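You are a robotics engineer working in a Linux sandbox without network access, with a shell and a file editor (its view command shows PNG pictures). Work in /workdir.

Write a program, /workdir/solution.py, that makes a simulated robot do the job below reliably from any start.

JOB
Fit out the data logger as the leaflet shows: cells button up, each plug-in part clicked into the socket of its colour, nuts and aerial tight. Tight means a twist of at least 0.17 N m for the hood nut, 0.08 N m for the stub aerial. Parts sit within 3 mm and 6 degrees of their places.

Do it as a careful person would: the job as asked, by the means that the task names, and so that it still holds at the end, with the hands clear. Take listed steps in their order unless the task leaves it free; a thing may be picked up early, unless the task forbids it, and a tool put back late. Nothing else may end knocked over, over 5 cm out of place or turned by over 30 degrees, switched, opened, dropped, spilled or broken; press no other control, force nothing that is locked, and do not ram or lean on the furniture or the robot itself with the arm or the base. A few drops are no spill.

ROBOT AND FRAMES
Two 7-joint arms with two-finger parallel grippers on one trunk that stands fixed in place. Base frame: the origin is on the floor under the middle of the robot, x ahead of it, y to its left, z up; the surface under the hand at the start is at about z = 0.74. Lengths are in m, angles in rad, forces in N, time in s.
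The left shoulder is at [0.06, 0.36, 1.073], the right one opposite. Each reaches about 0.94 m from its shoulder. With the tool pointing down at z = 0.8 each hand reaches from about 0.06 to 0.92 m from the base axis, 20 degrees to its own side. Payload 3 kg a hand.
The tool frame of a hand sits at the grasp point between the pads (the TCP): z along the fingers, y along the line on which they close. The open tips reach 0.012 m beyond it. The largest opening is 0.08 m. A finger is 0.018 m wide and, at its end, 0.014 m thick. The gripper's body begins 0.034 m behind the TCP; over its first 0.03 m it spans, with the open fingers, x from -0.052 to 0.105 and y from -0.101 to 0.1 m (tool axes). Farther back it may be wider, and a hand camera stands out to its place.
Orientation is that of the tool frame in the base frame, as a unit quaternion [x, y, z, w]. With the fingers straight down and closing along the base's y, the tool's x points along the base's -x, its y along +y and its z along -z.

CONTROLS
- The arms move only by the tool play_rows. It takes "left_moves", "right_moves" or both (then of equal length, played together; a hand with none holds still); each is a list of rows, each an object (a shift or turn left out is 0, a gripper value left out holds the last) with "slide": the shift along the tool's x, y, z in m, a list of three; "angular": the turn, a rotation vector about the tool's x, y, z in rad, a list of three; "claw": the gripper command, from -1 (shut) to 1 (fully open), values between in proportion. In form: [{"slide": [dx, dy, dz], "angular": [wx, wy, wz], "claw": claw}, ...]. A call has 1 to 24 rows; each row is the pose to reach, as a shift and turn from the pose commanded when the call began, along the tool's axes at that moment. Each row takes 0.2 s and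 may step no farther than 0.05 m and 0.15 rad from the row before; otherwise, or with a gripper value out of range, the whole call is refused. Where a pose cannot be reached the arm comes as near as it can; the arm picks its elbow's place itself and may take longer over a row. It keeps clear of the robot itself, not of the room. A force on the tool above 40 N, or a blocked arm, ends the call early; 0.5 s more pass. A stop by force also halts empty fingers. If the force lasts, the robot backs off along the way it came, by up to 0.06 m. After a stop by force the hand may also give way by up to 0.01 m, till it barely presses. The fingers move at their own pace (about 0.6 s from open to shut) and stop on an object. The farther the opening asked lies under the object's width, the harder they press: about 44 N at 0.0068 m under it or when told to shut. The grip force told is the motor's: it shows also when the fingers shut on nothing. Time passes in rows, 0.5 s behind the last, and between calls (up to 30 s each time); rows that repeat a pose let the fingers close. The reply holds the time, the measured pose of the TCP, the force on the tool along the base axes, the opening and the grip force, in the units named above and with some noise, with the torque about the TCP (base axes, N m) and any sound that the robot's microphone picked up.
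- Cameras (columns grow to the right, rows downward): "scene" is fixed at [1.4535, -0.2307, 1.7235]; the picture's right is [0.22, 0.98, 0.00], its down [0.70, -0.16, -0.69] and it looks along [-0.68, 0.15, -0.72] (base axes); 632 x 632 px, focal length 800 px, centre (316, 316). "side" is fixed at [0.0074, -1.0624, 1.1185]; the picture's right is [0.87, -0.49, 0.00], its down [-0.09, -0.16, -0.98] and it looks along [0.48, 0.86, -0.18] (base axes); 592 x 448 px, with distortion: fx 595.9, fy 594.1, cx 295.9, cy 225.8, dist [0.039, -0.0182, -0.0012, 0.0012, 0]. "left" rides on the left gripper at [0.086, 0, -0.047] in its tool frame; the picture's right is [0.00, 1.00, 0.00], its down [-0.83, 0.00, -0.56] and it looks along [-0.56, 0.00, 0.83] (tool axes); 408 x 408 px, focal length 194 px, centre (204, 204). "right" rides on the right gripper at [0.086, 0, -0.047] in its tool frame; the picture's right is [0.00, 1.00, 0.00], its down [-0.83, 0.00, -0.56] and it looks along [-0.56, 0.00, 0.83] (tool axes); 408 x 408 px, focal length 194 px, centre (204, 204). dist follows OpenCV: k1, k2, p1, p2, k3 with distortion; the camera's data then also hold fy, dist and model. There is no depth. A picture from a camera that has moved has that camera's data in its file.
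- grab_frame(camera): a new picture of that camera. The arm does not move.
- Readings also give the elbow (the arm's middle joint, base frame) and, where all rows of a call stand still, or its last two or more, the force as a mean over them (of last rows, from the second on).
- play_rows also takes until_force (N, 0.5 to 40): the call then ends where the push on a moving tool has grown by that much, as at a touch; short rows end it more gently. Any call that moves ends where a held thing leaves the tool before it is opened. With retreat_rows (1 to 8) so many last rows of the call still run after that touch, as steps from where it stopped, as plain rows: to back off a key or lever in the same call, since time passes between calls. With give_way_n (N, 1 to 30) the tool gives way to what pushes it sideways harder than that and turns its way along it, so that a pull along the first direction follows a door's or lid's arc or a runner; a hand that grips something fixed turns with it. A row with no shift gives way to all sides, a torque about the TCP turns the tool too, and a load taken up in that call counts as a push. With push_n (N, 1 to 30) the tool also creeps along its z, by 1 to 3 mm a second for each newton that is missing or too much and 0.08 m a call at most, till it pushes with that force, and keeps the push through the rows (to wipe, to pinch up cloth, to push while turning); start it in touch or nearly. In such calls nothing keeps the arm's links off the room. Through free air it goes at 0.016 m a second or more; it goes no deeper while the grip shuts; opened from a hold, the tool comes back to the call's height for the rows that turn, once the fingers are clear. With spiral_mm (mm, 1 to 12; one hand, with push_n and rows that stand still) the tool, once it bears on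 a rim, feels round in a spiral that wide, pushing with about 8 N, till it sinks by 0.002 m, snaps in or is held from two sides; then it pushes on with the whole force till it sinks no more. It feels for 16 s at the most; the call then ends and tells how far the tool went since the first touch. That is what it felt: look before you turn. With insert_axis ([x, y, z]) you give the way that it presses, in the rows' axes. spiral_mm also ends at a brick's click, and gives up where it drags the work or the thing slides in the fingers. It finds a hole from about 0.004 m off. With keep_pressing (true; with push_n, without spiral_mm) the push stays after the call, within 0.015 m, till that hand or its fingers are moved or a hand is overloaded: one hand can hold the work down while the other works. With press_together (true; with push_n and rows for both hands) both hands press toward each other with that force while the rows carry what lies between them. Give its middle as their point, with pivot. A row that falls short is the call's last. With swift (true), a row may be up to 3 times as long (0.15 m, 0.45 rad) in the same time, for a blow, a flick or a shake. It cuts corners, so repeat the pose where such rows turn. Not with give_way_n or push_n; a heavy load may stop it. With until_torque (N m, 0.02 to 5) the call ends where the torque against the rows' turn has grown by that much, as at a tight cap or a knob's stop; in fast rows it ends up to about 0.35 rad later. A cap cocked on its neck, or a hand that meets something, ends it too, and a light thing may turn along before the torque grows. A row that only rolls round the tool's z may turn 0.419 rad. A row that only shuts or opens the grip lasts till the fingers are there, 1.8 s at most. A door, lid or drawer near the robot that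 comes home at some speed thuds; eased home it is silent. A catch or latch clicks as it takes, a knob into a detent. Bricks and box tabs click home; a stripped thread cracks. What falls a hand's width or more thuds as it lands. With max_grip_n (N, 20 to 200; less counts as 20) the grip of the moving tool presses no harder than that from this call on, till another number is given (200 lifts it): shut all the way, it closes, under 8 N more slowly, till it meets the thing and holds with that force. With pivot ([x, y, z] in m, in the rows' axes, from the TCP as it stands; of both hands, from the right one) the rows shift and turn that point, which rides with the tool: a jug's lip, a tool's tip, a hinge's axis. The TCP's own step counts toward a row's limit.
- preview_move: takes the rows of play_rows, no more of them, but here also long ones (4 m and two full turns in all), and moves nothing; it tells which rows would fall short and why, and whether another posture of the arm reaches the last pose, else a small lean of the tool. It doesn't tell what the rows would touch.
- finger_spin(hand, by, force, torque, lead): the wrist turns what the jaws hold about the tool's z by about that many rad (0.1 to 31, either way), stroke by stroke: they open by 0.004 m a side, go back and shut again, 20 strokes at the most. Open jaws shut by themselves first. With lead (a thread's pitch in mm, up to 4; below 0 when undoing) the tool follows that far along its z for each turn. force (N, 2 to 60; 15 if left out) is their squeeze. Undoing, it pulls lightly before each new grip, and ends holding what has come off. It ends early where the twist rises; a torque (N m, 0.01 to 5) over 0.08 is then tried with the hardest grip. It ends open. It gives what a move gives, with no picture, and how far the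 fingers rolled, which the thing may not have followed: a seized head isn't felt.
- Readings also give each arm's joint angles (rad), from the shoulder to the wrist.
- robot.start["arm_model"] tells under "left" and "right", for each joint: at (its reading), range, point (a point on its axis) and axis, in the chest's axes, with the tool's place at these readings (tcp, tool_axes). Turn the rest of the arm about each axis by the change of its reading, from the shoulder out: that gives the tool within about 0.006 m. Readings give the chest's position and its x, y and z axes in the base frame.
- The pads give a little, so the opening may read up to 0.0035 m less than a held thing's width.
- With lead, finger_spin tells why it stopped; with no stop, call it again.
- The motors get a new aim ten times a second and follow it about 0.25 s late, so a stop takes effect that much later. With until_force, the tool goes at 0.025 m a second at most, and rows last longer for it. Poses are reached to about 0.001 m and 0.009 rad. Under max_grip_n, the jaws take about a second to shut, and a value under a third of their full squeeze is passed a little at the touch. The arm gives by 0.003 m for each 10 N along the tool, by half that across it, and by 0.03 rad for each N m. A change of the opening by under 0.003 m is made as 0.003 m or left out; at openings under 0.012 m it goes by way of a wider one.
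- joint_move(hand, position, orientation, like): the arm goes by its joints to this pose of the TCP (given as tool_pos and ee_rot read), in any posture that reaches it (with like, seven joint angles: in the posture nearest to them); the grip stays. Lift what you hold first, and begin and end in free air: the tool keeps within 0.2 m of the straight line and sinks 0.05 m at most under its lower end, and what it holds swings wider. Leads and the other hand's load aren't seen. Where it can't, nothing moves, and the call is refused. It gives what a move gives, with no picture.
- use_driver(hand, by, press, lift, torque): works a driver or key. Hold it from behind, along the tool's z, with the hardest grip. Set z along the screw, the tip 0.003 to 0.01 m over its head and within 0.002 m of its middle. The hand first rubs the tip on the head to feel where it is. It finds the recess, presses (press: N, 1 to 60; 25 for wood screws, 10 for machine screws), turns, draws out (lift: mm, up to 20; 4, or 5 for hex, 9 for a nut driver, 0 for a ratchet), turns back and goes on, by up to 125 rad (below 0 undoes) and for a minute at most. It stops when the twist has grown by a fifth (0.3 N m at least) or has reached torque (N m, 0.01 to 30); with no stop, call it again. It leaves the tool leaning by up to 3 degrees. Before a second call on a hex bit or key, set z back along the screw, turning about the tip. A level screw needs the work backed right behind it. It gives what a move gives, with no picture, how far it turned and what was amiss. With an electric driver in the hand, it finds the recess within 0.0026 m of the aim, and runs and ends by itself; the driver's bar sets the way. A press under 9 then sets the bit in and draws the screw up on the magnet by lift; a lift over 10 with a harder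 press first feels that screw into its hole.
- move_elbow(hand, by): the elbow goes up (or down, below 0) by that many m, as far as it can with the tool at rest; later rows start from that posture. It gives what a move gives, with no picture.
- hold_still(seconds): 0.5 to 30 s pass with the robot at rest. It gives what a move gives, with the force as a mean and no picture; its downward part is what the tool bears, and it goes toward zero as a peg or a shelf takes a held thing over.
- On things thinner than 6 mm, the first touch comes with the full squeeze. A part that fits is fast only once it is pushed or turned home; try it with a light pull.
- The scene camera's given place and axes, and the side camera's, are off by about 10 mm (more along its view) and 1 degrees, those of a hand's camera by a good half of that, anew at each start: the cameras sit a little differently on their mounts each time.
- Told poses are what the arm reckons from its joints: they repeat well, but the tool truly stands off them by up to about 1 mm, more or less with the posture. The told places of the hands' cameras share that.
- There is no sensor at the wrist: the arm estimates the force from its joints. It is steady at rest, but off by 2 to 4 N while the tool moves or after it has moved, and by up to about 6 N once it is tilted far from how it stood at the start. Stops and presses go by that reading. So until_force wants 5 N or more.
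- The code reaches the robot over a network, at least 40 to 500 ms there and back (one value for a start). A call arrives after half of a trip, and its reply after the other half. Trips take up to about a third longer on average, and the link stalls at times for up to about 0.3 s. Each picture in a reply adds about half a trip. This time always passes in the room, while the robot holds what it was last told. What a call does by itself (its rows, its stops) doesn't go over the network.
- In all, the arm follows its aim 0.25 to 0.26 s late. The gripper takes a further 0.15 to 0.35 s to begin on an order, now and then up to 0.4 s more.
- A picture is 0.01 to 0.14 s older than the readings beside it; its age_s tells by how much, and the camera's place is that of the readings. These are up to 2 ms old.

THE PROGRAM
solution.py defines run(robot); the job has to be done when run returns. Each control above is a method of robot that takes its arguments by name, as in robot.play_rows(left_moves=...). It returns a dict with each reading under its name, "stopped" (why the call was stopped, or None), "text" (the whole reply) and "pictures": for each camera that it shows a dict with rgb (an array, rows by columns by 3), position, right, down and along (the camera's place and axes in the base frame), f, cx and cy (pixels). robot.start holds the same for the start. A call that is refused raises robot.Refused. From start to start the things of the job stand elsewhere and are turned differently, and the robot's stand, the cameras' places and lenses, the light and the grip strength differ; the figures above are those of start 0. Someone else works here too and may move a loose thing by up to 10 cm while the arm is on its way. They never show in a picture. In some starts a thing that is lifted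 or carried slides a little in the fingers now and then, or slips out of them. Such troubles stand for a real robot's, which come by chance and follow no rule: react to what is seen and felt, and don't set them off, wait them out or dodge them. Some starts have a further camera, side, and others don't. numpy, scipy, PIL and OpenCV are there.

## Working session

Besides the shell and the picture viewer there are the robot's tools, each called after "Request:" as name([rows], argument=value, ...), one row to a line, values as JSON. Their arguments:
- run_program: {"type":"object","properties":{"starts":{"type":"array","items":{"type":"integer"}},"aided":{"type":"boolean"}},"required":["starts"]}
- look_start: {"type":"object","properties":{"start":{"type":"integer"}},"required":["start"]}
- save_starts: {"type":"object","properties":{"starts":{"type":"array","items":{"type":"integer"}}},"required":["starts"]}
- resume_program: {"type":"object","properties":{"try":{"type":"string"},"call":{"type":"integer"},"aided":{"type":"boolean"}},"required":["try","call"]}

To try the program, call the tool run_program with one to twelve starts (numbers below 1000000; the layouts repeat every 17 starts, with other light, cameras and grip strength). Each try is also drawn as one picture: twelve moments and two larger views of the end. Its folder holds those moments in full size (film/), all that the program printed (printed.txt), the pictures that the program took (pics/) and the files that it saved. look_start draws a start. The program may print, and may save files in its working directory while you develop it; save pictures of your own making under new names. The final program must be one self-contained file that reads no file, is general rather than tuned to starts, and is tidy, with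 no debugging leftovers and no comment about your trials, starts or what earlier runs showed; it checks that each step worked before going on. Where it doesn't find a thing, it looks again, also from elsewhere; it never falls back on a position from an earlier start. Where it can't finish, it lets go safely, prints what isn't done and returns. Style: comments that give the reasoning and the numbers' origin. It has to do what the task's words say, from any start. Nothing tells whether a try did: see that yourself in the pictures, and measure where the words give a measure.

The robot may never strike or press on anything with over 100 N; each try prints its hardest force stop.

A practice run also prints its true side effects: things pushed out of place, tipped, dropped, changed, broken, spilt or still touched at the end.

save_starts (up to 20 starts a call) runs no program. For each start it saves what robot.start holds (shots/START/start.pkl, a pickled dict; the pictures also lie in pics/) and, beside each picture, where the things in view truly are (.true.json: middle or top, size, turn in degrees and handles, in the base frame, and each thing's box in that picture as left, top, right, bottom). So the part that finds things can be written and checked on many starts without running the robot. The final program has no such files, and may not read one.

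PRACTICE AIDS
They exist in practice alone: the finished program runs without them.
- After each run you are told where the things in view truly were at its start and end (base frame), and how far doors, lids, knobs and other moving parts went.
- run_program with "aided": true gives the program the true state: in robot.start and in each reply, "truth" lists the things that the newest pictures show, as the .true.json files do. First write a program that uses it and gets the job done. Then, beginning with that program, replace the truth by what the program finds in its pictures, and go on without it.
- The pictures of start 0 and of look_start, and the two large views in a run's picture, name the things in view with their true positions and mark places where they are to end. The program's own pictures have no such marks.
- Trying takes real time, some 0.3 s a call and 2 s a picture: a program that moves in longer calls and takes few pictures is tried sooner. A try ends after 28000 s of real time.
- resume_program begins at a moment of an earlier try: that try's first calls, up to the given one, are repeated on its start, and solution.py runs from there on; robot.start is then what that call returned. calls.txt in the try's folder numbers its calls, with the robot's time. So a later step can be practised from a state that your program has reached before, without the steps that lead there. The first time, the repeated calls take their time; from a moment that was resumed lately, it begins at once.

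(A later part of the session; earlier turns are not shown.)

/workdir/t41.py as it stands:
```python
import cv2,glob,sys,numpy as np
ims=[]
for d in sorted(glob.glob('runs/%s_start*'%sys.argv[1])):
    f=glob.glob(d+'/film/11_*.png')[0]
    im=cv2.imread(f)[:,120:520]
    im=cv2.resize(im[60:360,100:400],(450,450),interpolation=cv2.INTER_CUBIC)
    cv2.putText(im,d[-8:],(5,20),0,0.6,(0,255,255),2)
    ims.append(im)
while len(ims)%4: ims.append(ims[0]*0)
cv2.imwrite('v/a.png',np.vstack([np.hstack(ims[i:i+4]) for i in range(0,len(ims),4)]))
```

Request:
run_program(starts=[150,151,152,153,154,155,156,157])

```text
start 150: the program ran to its end; ended at 2028 s after 1056 calls; force stops 0; side effects: none; picture: runs/034_start150/film.png
truly, at the start (base frame, m): lithium cell middle [0.878, -0.104, 0.775], turned -65.0 degrees; lithium cell middle [0.817, -0.091, 0.775], turned 5.0 degrees; lithium cell middle [0.852, -0.228, 0.775], turned -26.0 degrees; lithium cell middle [0.94, -0.335, 0.753], turned 81.0 degrees; desiccant canister middle [0.785, -0.289, 0.768], turned -150.0 degrees; circuit board middle [0.857, 0.04, 0.768], turned -90.0 degrees; logger hood middle [0.745, 0.305, 0.797], turned 0.0 degrees; terminal plug middle [0.695, -0.305, 0.756], turned 23.0 degrees; terminal plug middle [0.6, -0.216, 0.756], turned -90.0 degrees; terminal plug middle [0.663, -0.203, 0.756], turned 106.0 degrees; terminal plug middle [0.589, -0.174, 0.756], turned 100.0 degrees; blade fuse middle [0.538, -0.218, 0.746], turned -99.0 degrees; memory module middle [0.667, -0.276, 0.756], turned 171.0 degrees; radio module middle [0.739, -0.287, 0.756], turned -4.0 degrees; hood nut middle [0.827, -0.304, 0.76], turned -56.0 degrees; hood nut middle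 [0.741, -0.172, 0.76], turned -25.0 degrees
truly, at the end (base frame, m): lithium cell middle [0.746, 0.001, 0.784], turned 118.0 degrees; lithium cell middle [0.745, 0.081, 0.784], turned -66.0 degrees; lithium cell middle [0.746, 0.041, 0.784], turned -90.0 degrees; lithium cell middle [0.745, 0.121, 0.784], turned -176.0 degrees; desiccant canister middle [0.746, -0.04, 0.776], turned -74.0 degrees; circuit board middle [0.677, 0.041, 0.776], turned -90.0 degrees; logger hood middle [0.71, 0.041, 0.805], turned -90.0 degrees; terminal plug middle [0.671, 0.113, 0.786], turned 91.0 degrees; terminal plug middle [0.671, 0.09, 0.786], turned 91.0 degrees; terminal plug middle [0.671, 0.067, 0.786], turned 90.0 degrees; terminal plug middle [0.671, 0.044, 0.786], turned 90.0 degrees; blade fuse middle [0.671, 0.022, 0.784], turned 91.0 degrees; memory module middle [0.671, -0.002, 0.79], turned 90.0 degrees; radio module middle [0.671, -0.03, 0.791], turned 90.0 degrees; hood nut middle [0.709, 0.152, 0.834], turned -123.0 degrees; hood nut middle [0.71, -0.07, 0.834], turned -69.0 degrees
cell 2: the cell has left the fingers

start 151: the program ran to its end; ended at 2196 s after 1027 calls; force stops 0; side effects: none; picture: runs/034_start151/film.png
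truly, at the start (base frame, m): lithium cell middle [0.803, -0.053, 0.775], turned -162.0 degrees; lithium cell middle [0.815, -0.13, 0.775], turned -90.0 degrees; lithium cell middle [0.897, -0.201, 0.753], turned 78.0 degrees; lithium cell middle [0.741, -0.289, 0.765], turned 90.0 degrees; desiccant canister middle [0.688, -0.196, 0.768], turned -118.0 degrees; circuit board middle [0.807, 0.09, 0.768], turned -90.0 degrees; logger hood middle [0.695, 0.355, 0.797], turned 0.0 degrees; terminal plug middle [0.506, -0.335, 0.746], turned -171.0 degrees; terminal plug middle [0.599, -0.181, 0.756], turned 5.0 degrees; terminal plug middle [0.569, -0.17, 0.756], turned 3.0 degrees; terminal plug middle [0.465, -0.082, 0.746], turned -16.0 degrees; blade fuse middle [0.393, -0.096, 0.746], turned -3.0 degrees; memory module middle [0.615, -0.216, 0.756], turned -86.0 degrees; radio module middle [0.681, -0.276, 0.754], turned -27.0 degrees; hood nut middle [0.755, -0.085, 0.76], turned -90.0 degrees; hood nut middle [0.742, -0.165, 0.76], turned 90.0 degrees
truly, at the end (base frame, m): lithium cell middle [0.695, 0.09, 0.784], turned 3.0 degrees; lithium cell middle [0.696, 0.13, 0.784], turned -158.0 degrees; lithium cell middle [0.695, 0.049, 0.784], turned 75.0 degrees; lithium cell middle [0.695, 0.17, 0.784], turned 50.0 degrees; desiccant canister middle [0.695, 0.01, 0.776], turned -87.0 degrees; circuit board middle [0.628, 0.09, 0.776], turned -90.0 degrees; logger hood middle [0.66, 0.09, 0.805], turned -90.0 degrees; terminal plug middle [0.622, 0.163, 0.786], turned 90.0 degrees; terminal plug middle [0.622, 0.139, 0.786], turned 89.0 degrees; terminal plug middle [0.622, 0.117, 0.786], turned 90.0 degrees; terminal plug middle [0.622, 0.093, 0.786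], turned 90.0 degrees; blade fuse middle [0.622, 0.071, 0.785], turned 90.0 degrees; memory module middle [0.622, 0.049, 0.79], turned 90.0 degrees; radio module middle [0.622, 0.02, 0.791], turned 90.0 degrees; hood nut middle [0.659, -0.021, 0.834], turned 158.0 degrees; hood nut middle [0.659, 0.201, 0.834], turned 24.0 degrees

start 152: the program ran to its end; ended at 1854 s after 874 calls; force stops 0; side effects: none; picture: runs/034_start152/film.png
truly, at the start (base frame, m): lithium cell middle [0.718, 0.129, 0.775], turned -87.0 degrees; lithium cell middle [0.648, -0.18, 0.775], turned 121.0 degrees; lithium cell middle [0.832, -0.256, 0.765], turned 166.0 degrees; lithium cell middle [0.784, -0.387, 0.765], turned 86.0 degrees; desiccant canister middle [0.726, -0.254, 0.768], turned 135.0 degrees; circuit board middle [0.757, -0.01, 0.768], turned -90.0 degrees; logger hood middle [0.645, 0.255, 0.797], turned 0.0 degrees; terminal plug middle [0.608, -0.357, 0.756], turned -141.0 degrees; terminal plug middle [0.489, -0.187, 0.756], turned -36.0 degrees; terminal plug middle [0.519, -0.238, 0.756], turned 60.0 degrees; terminal plug middle [0.417, -0.179, 0.746], turned 81.0 degrees; blade fuse middle [0.487, -0.23, 0.756], turned 115.0 degrees; memory module middle [0.536, -0.344, 0.756], turned -22.0 degrees; radio module middle [0.675, -0.227, 0.756], turned -75.0 degrees; hood nut middle [0.705, -0.185, 0.76], turned -90.0 degrees; hood nut middle [0.647, -0.331, 0.76], turned 33.0 degrees
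truly, at the end (base frame, m): lithium cell middle [0.645, 0.07, 0.784], turned -83.0 degrees; lithium cell middle [0.646, -0.01, 0.784], turned 104.0 degrees; lithium cell middle [0.645, -0.051, 0.784], turned 138.0 degrees; lithium cell middle [0.645, 0.029, 0.784], turned 118.0 degrees; desiccant canister middle [0.646, -0.09, 0.776], turned 166.0 degrees; circuit board middle [0.577, -0.009, 0.776], turned -90.0 degrees; logger hood middle [0.609, -0.009, 0.805], turned -90.0 degrees; terminal plug middle [0.571, 0.063, 0.786], turned 90.0 degrees; terminal plug middle [0.571, 0.039, 0.786], turned 90.0 degrees; terminal plug middle [0.571, 0.017, 0.786], turned 90.0 degrees; terminal plug middle [0.571, -0.006, 0.786], turned 90.0 degrees; blade fuse middle [0.571, -0.028, 0.785], turned 90.0 degrees; memory module middle [0.571, -0.052, 0.789], turned 91.0 degrees; radio module middle [0.571, -0.079, 0.792], turned 90.0 degrees; hood nut middle [0.609, -0.121, 0.834], turned 133.0 degrees; hood nut middle [0.609, 0.101, 0.834], turned 41.0 degrees

start 153: the program ran to its end; ended at 2053 s after 976 calls; force stops 0; side effects: none; picture: runs/034_start153/film.png
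truly, at the start (base frame, m): lithium cell middle [0.758, -0.058, 0.775], turned -147.0 degrees; lithium cell middle [0.636, -0.075, 0.775], turned 53.0 degrees; lithium cell middle [0.842, -0.219, 0.753], turned -106.0 degrees; lithium cell middle [0.82, -0.239, 0.765], turned 60.0 degrees; desiccant canister middle [0.718, -0.266, 0.768], turned 144.0 degrees; circuit board middle [0.757, 0.09, 0.768], turned -90.0 degrees; logger hood middle [0.645, 0.355, 0.797], turned 0.0 degrees; terminal plug middle [0.504, -0.233, 0.756], turned -149.0 degrees; terminal plug middle [0.563, -0.091, 0.756], turned 73.0 degrees; terminal plug middle [0.472, -0.103, 0.749], turned 100.0 degrees; terminal plug middle [0.518, -0.137, 0.756], turned 14.0 degrees; blade fuse middle [0.422, -0.151, 0.746], turned 101.0 degrees; memory module middle [0.589, -0.264, 0.756], turned -16.0 degrees; radio module middle [0.642, -0.252, 0.756], turned 122.0 degrees; hood nut middle [0.628, -0.123, 0.76], turned -1.0 degrees; hood nut middle [0.66, -0.165, 0.76], turned 41.0 degrees
truly, at the end (base frame, m): lithium cell middle [0.646, 0.129, 0.784], turned -135.0 degrees; lithium cell middle [0.645, 0.17, 0.784], turned 72.0 degrees; lithium cell middle [0.645, 0.05, 0.784], turned -139.0 degrees; lithium cell middle [0.646, 0.09, 0.784], turned 94.0 degrees; desiccant canister middle [0.645, 0.01, 0.776], turned 160.0 degrees; circuit board middle [0.578, 0.091, 0.776], turned -90.0 degrees; logger hood middle [0.61, 0.089, 0.805], turned -90.0 degrees; terminal plug middle [0.572, 0.163, 0.786], turned 90.0 degrees; terminal plug middle [0.572, 0.14, 0.786], turned -90.0 degrees; terminal plug middle [0.572, 0.117, 0.786], turned 90.0 degrees; terminal plug middle [0.572, 0.094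, 0.786], turned 90.0 degrees; blade fuse middle [0.571, 0.072, 0.785], turned 90.0 degrees; memory module middle [0.571, 0.048, 0.789], turned 89.0 degrees; radio module middle [0.571, 0.02, 0.791], turned 90.0 degrees; hood nut middle [0.61, 0.201, 0.834], turned -65.0 degrees; hood nut middle [0.609, -0.021, 0.834], turned 90.0 degrees
yellow plug: the yellow plug has left the fingers
radio module: the fingers closed to 24 mm, not 20 mm

start 154: the program ran to its end; ended at 1885 s after 916 calls; force stops 0; side effects: none; picture: runs/034_start154/film.png
truly, at the start (base frame, m): lithium cell middle [0.702, 0.25, 0.775], turned -5.0 degrees; lithium cell middle [0.783, -0.042, 0.775], turned -134.0 degrees; lithium cell middle [0.848, -0.168, 0.765], turned -34.0 degrees; lithium cell middle [0.677, -0.286, 0.765], turned -130.0 degrees; desiccant canister middle [0.681, -0.144, 0.768], turned 91.0 degrees; circuit board middle [0.757, 0.09, 0.768], turned -90.0 degrees; logger hood middle [0.645, 0.355, 0.797], turned 0.0 degrees; terminal plug middle [0.594, -0.318, 0.746], turned 123.0 degrees; terminal plug middle [0.515, -0.083, 0.756], turned 109.0 degrees; terminal plug middle [0.551, -0.149, 0.756], turned 15.0 degrees; terminal plug middle [0.472, -0.099, 0.746], turned -26.0 degrees; blade fuse middle [0.465, -0.142, 0.746], turned 17.0 degrees; memory module middle [0.497, -0.288, 0.746], turned -57.0 degrees; radio module middle [0.671, -0.093, 0.756], turned -72.0 degrees; hood nut middle [0.734, -0.09, 0.76], turned -63.0 degrees; hood nut middle [0.643, -0.232, 0.76], turned 148.0 degrees
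truly, at the end (base frame, m): lithium cell middle [0.646, 0.17, 0.784], turned 32.0 degrees; lithium cell middle [0.646, 0.09, 0.784], turned -92.0 degrees; lithium cell middle [0.646, 0.05, 0.784], turned 151.0 degrees; lithium cell middle [0.646, 0.13, 0.784], turned -106.0 degrees; desiccant canister middle [0.646, 0.01, 0.776], turned 112.0 degrees; circuit board middle [0.578, 0.091, 0.776], turned -90.0 degrees; logger hood middle [0.61, 0.091, 0.805], turned -90.0 degrees; terminal plug middle [0.572, 0.164, 0.786], turned 90.0 degrees; terminal plug middle [0.572, 0.14, 0.786], turned 90.0 degrees; terminal plug middle [0.572, 0.117, 0.786], turned 90.0 degrees; terminal plug middle [0.572, 0.095, 0.786], turned 90.0 degrees; blade fuse middle [0.572, 0.072, 0.784], turned 90.0 degrees; memory module middle [0.572, 0.049, 0.79], turned 90.0 degrees; radio module middle [0.571, 0.021, 0.791], turned 90.0 degrees; hood nut middle [0.61, -0.021, 0.834], turned -106.0 degrees; hood nut middle [0.61, 0.201, 0.834], turned 151.0 degrees
white plug: the white plug seems to have moved

start 155: the program ran to its end; ended at 1383 s after 1033 calls; force stops 0; side effects: logger cell on the floor; picture: runs/034_start155/film.png
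truly, at the start (base frame, m): lithium cell middle [0.815, -0.075, 0.775], turned -90.0 degrees; lithium cell middle [0.815, -0.13, 0.775], turned -90.0 degrees; lithium cell middle [0.886, -0.162, 0.765], turned -160.0 degrees; lithium cell middle [0.875, -0.283, 0.765], turned 30.0 degrees; desiccant canister middle [0.734, -0.143, 0.768], turned 155.0 degrees; circuit board middle [0.807, 0.09, 0.768], turned -90.0 degrees; logger hood middle [0.7, 0.327, 0.797], turned 5.0 degrees; terminal plug middle [0.598, -0.336, 0.746], turned -6.0 degrees; terminal plug middle [0.549, -0.173, 0.756], turned 153.0 degrees; terminal plug middle [0.634, -0.086, 0.756], turned -113.0 degrees; terminal plug middle [0.587, -0.088, 0.756], turned -180.0 degrees; blade fuse middle [0.462, -0.196, 0.746], turned -179.0 degrees; memory module middle [0.519, -0.238, 0.746], turned -39.0 degrees; radio module middle [0.692, -0.118, 0.756], turned -13.0 degrees; hood nut middle [0.78, -0.252, 0.76], turned -18.0 degrees; hood nut middle [0.697, -0.215, 0.76], turned -158.0 degrees
truly, at the end (base frame, m): lithium cell middle [0.207, 0.36, 0.013], turned -88.0 degrees; lithium cell middle [0.696, 0.17, 0.784], turned -167.0 degrees; lithium cell middle [0.696, 0.091, 0.784], turned -3.0 degrees; lithium cell middle [0.696, 0.131, 0.784], turned -123.0 degrees; desiccant canister middle [0.734, -0.143, 0.768], turned 155.0 degrees; circuit board middle [0.807, 0.09, 0.768], turned -90.0 degrees; logger hood middle [0.7, 0.327, 0.797], turned 5.0 degrees; terminal plug middle [0.598, -0.336, 0.746], turned -6.0 degrees; terminal plug middle [0.549, -0.173, 0.756], turned 153.0 degrees; terminal plug middle [0.634, -0.086, 0.756], turned -113.0 degrees; terminal plug middle [0.587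, -0.088, 0.756], turned -180.0 degrees; blade fuse middle [0.462, -0.196, 0.746], turned -179.0 degrees; memory module middle [0.519, -0.238, 0.746], turned -39.0 degrees; radio module middle [0.692, -0.118, 0.756], turned -13.0 degrees; hood nut middle [0.78, -0.252, 0.76], turned -18.0 degrees; hood nut middle [0.697, -0.215, 0.76], turned -158.0 degrees
cell 1: the cell seems to have moved
cell 2: the cell has left the fingers
cell 3: the cell has left the fingers
cell 4: no cell is to be seen
cell 4: no cell is to be seen
cell 4: no cell is to be seen
cell 4: no cell is to be seen
Giving up, as too many attempts have failed. Not done: cell 4, desiccant canister, circuit board, blue plug, white plug, yellow plug, red plug, radio module, memory module, fuse, hood, nut 1, nut 2, aerial.

start 156: the program ran to its end; ended at 1794 s after 850 calls; force stops 0; side effects: none; picture: runs/034_start156/film.png
truly, at the start (base frame, m): lithium cell middle [0.786, -0.158, 0.775], turned -178.0 degrees; lithium cell middle [0.639, -0.179, 0.775], turned -116.0 degrees; lithium cell middle [0.859, -0.288, 0.765], turned -99.0 degrees; lithium cell middle [0.791, -0.362, 0.775], turned 86.0 degrees; desiccant canister middle [0.673, -0.35, 0.768], turned 107.0 degrees; circuit board middle [0.757, -0.01, 0.768], turned -90.0 degrees; logger hood middle [0.645, 0.255, 0.797], turned 0.0 degrees; terminal plug middle [0.499, -0.357, 0.756], turned -2.0 degrees; terminal plug middle [0.548, -0.181, 0.756], turned -134.0 degrees; terminal plug middle [0.414, -0.215, 0.746], turned -107.0 degrees; terminal plug middle [0.488, -0.208, 0.756], turned -144.0 degrees; blade fuse middle [0.412, -0.289, 0.746], turned -21.0 degrees; memory module middle [0.62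, -0.365, 0.756], turned -125.0 degrees; radio module middle [0.717, -0.355, 0.756], turned 102.0 degrees; hood nut middle [0.667, -0.223, 0.76], turned 78.0 degrees; hood nut middle [0.65, -0.295, 0.76], turned -84.0 degrees
truly, at the end (base frame, m): lithium cell middle [0.645, 0.029, 0.784], turned -145.0 degrees; lithium cell middle [0.646, -0.011, 0.784], turned -121.0 degrees; lithium cell middle [0.646, -0.05, 0.784], turned 126.0 degrees; lithium cell middle [0.646, 0.069, 0.784], turned 157.0 degrees; desiccant canister middle [0.646, -0.091, 0.776], turned 143.0 degrees; circuit board middle [0.577, -0.01, 0.776], turned -90.0 degrees; logger hood middle [0.61, -0.011, 0.805], turned -90.0 degrees; terminal plug middle [0.571, 0.062, 0.786], turned 90.0 degrees; terminal plug middle [0.571, 0.04, 0.786], turned 90.0 degrees; terminal plug middle [0.571, 0.016, 0.786], turned 89.0 degrees; terminal plug middle [0.571, -0.006, 0.786], turned 90.0 degrees; blade fuse middle [0.571, -0.029, 0.784], turned 90.0 degrees; memory module middle [0.571, -0.053, 0.79], turned 90.0 degrees; radio module middle [0.571, -0.08, 0.791], turned 90.0 degrees; hood nut middle [0.609, 0.101, 0.834], turned 57.0 degrees; hood nut middle [0.609, -0.121, 0.834], turned -173.0 degrees
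radio module: the fingers closed to 24 mm, not 20 mm

start 157: the program ran to its end; ended at 2212 s after 1041 calls; force stops 0; side effects: none; picture: runs/034_start157/film.png
truly, at the start (base frame, m): lithium cell middle [0.785, -0.135, 0.775], turned -104.0 degrees; lithium cell middle [0.632, -0.074, 0.775], turned 67.0 degrees; lithium cell middle [0.765, -0.185, 0.775], turned -90.0 degrees; lithium cell middle [0.802, -0.261, 0.775], turned -87.0 degrees; desiccant canister middle [0.679, -0.196, 0.768], turned -114.0 degrees; circuit board middle [0.757, 0.09, 0.768], turned -90.0 degrees; logger hood middle [0.705, 0.398, 0.796], turned -2.0 degrees; terminal plug middle [0.504, -0.22, 0.756], turned -12.0 degrees; terminal plug middle [0.558, -0.129, 0.756], turned 100.0 degrees; terminal plug middle [0.59, -0.12, 0.763], turned -90.0 degrees; terminal plug middle [0.468, -0.114, 0.746], turned -48.0 degrees; blade fuse middle [0.543, -0.089, 0.756], turned -179.0 degrees; memory module middle [0.568, -0.294, 0.746], turned 143.0 degrees; radio module middle [0.697, -0.151, 0.756], turned -63.0 degrees; hood nut middle [0.692, -0.102, 0.76], turned -137.0 degrees; hood nut middle [0.72, -0.227, 0.76], turned -179.0 degrees
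truly, at the end (base frame, m): lithium cell middle [0.646, 0.169, 0.784], turned -54.0 degrees; lithium cell middle [0.645, 0.05, 0.784], turned 98.0 degrees; lithium cell middle [0.645, 0.09, 0.784], turned -134.0 degrees; lithium cell middle [0.646, 0.13, 0.784], turned -47.0 degrees; desiccant canister middle [0.646, 0.009, 0.776], turned -76.0 degrees; circuit board middle [0.577, 0.091, 0.776], turned -90.0 degrees; logger hood middle [0.61, 0.089, 0.805], turned -90.0 degrees; terminal plug middle [0.572, 0.163, 0.786], turned 90.0 degrees; terminal plug middle [0.572, 0.14, 0.786], turned 90.0 degrees; terminal plug middle [0.571, 0.116, 0.786], turned -90.0 degrees; terminal plug middle [0.571, 0.094, 0.786], turned 90.0 degrees; blade fuse middle [0.571, 0.072, 0.785], turned 90.0 degrees; memory module middle [0.571, 0.049, 0.789], turned 90.0 degrees; radio module middle [0.571, 0.021, 0.792], turned 90.0 degrees; hood nut middle [0.609, -0.021, 0.834], turned -167.0 degrees; hood nut middle [0.61, 0.201, 0.834], turned -152.0 degrees
cell 1: the cell has left the fingers
cell 1: the cell has left the fingers
```

View /workdir/runs/034_start155/film.png

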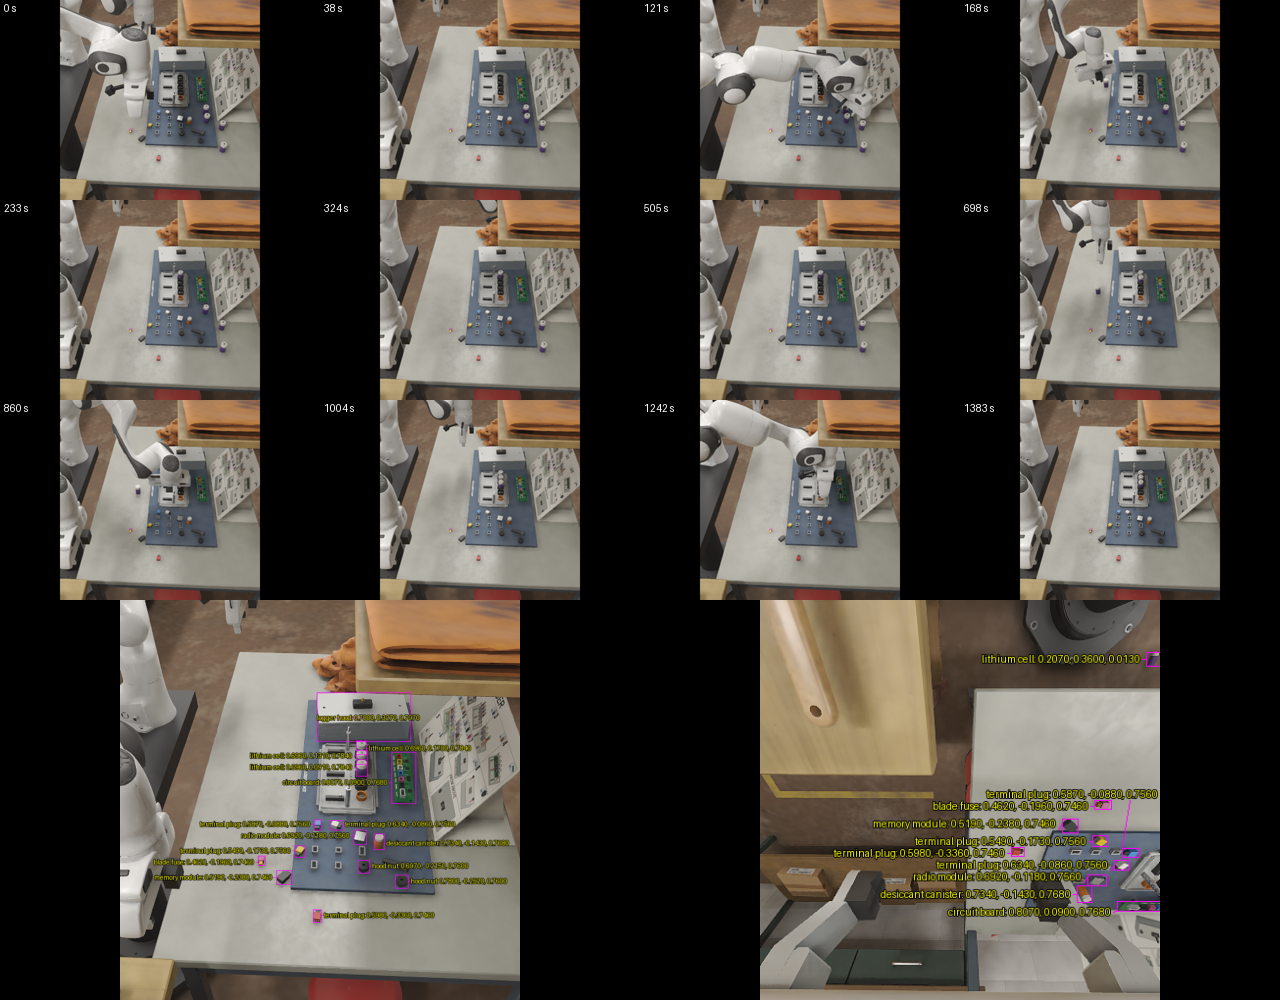

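```bash
cd /workdir; cat runs/034_start155/printed.txt; grep -n -iE "left the|thud|slip|heard" runs/034_start155/calls.txt | cut -c1-260 | head -20; sed -n 1,5p runs/034_start155/calls.txt | cut -c1-300
```

```text
cell 1: the cell seems to have moved
cell 2: the cell has left the fingers
cell 3: the cell has left the fingers
cell 4: no cell is to be seen
cell 4: no cell is to be seen
cell 4: no cell is to be seen
cell 4: no cell is to be seen
Giving up, as too many attempts have failed. Not done: cell 4, desiccant canister, circuit board, blue plug, white plug, yellow plug, red plug, radio module, memory module, fuse, hood, nut 1, nut 2, aerial.
1 1.1 s hold_still
2 1.1 s grab_frame
3 4.5 s joint_move
4 5.6 s hold_still
5 5.6 s grab_frame
```

```bash
cd /workdir; python t41.py 034; ls -la v/a.png
```

```text
-rw-r--r-- 1 agent agent 1692619 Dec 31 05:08 v/a.png
```

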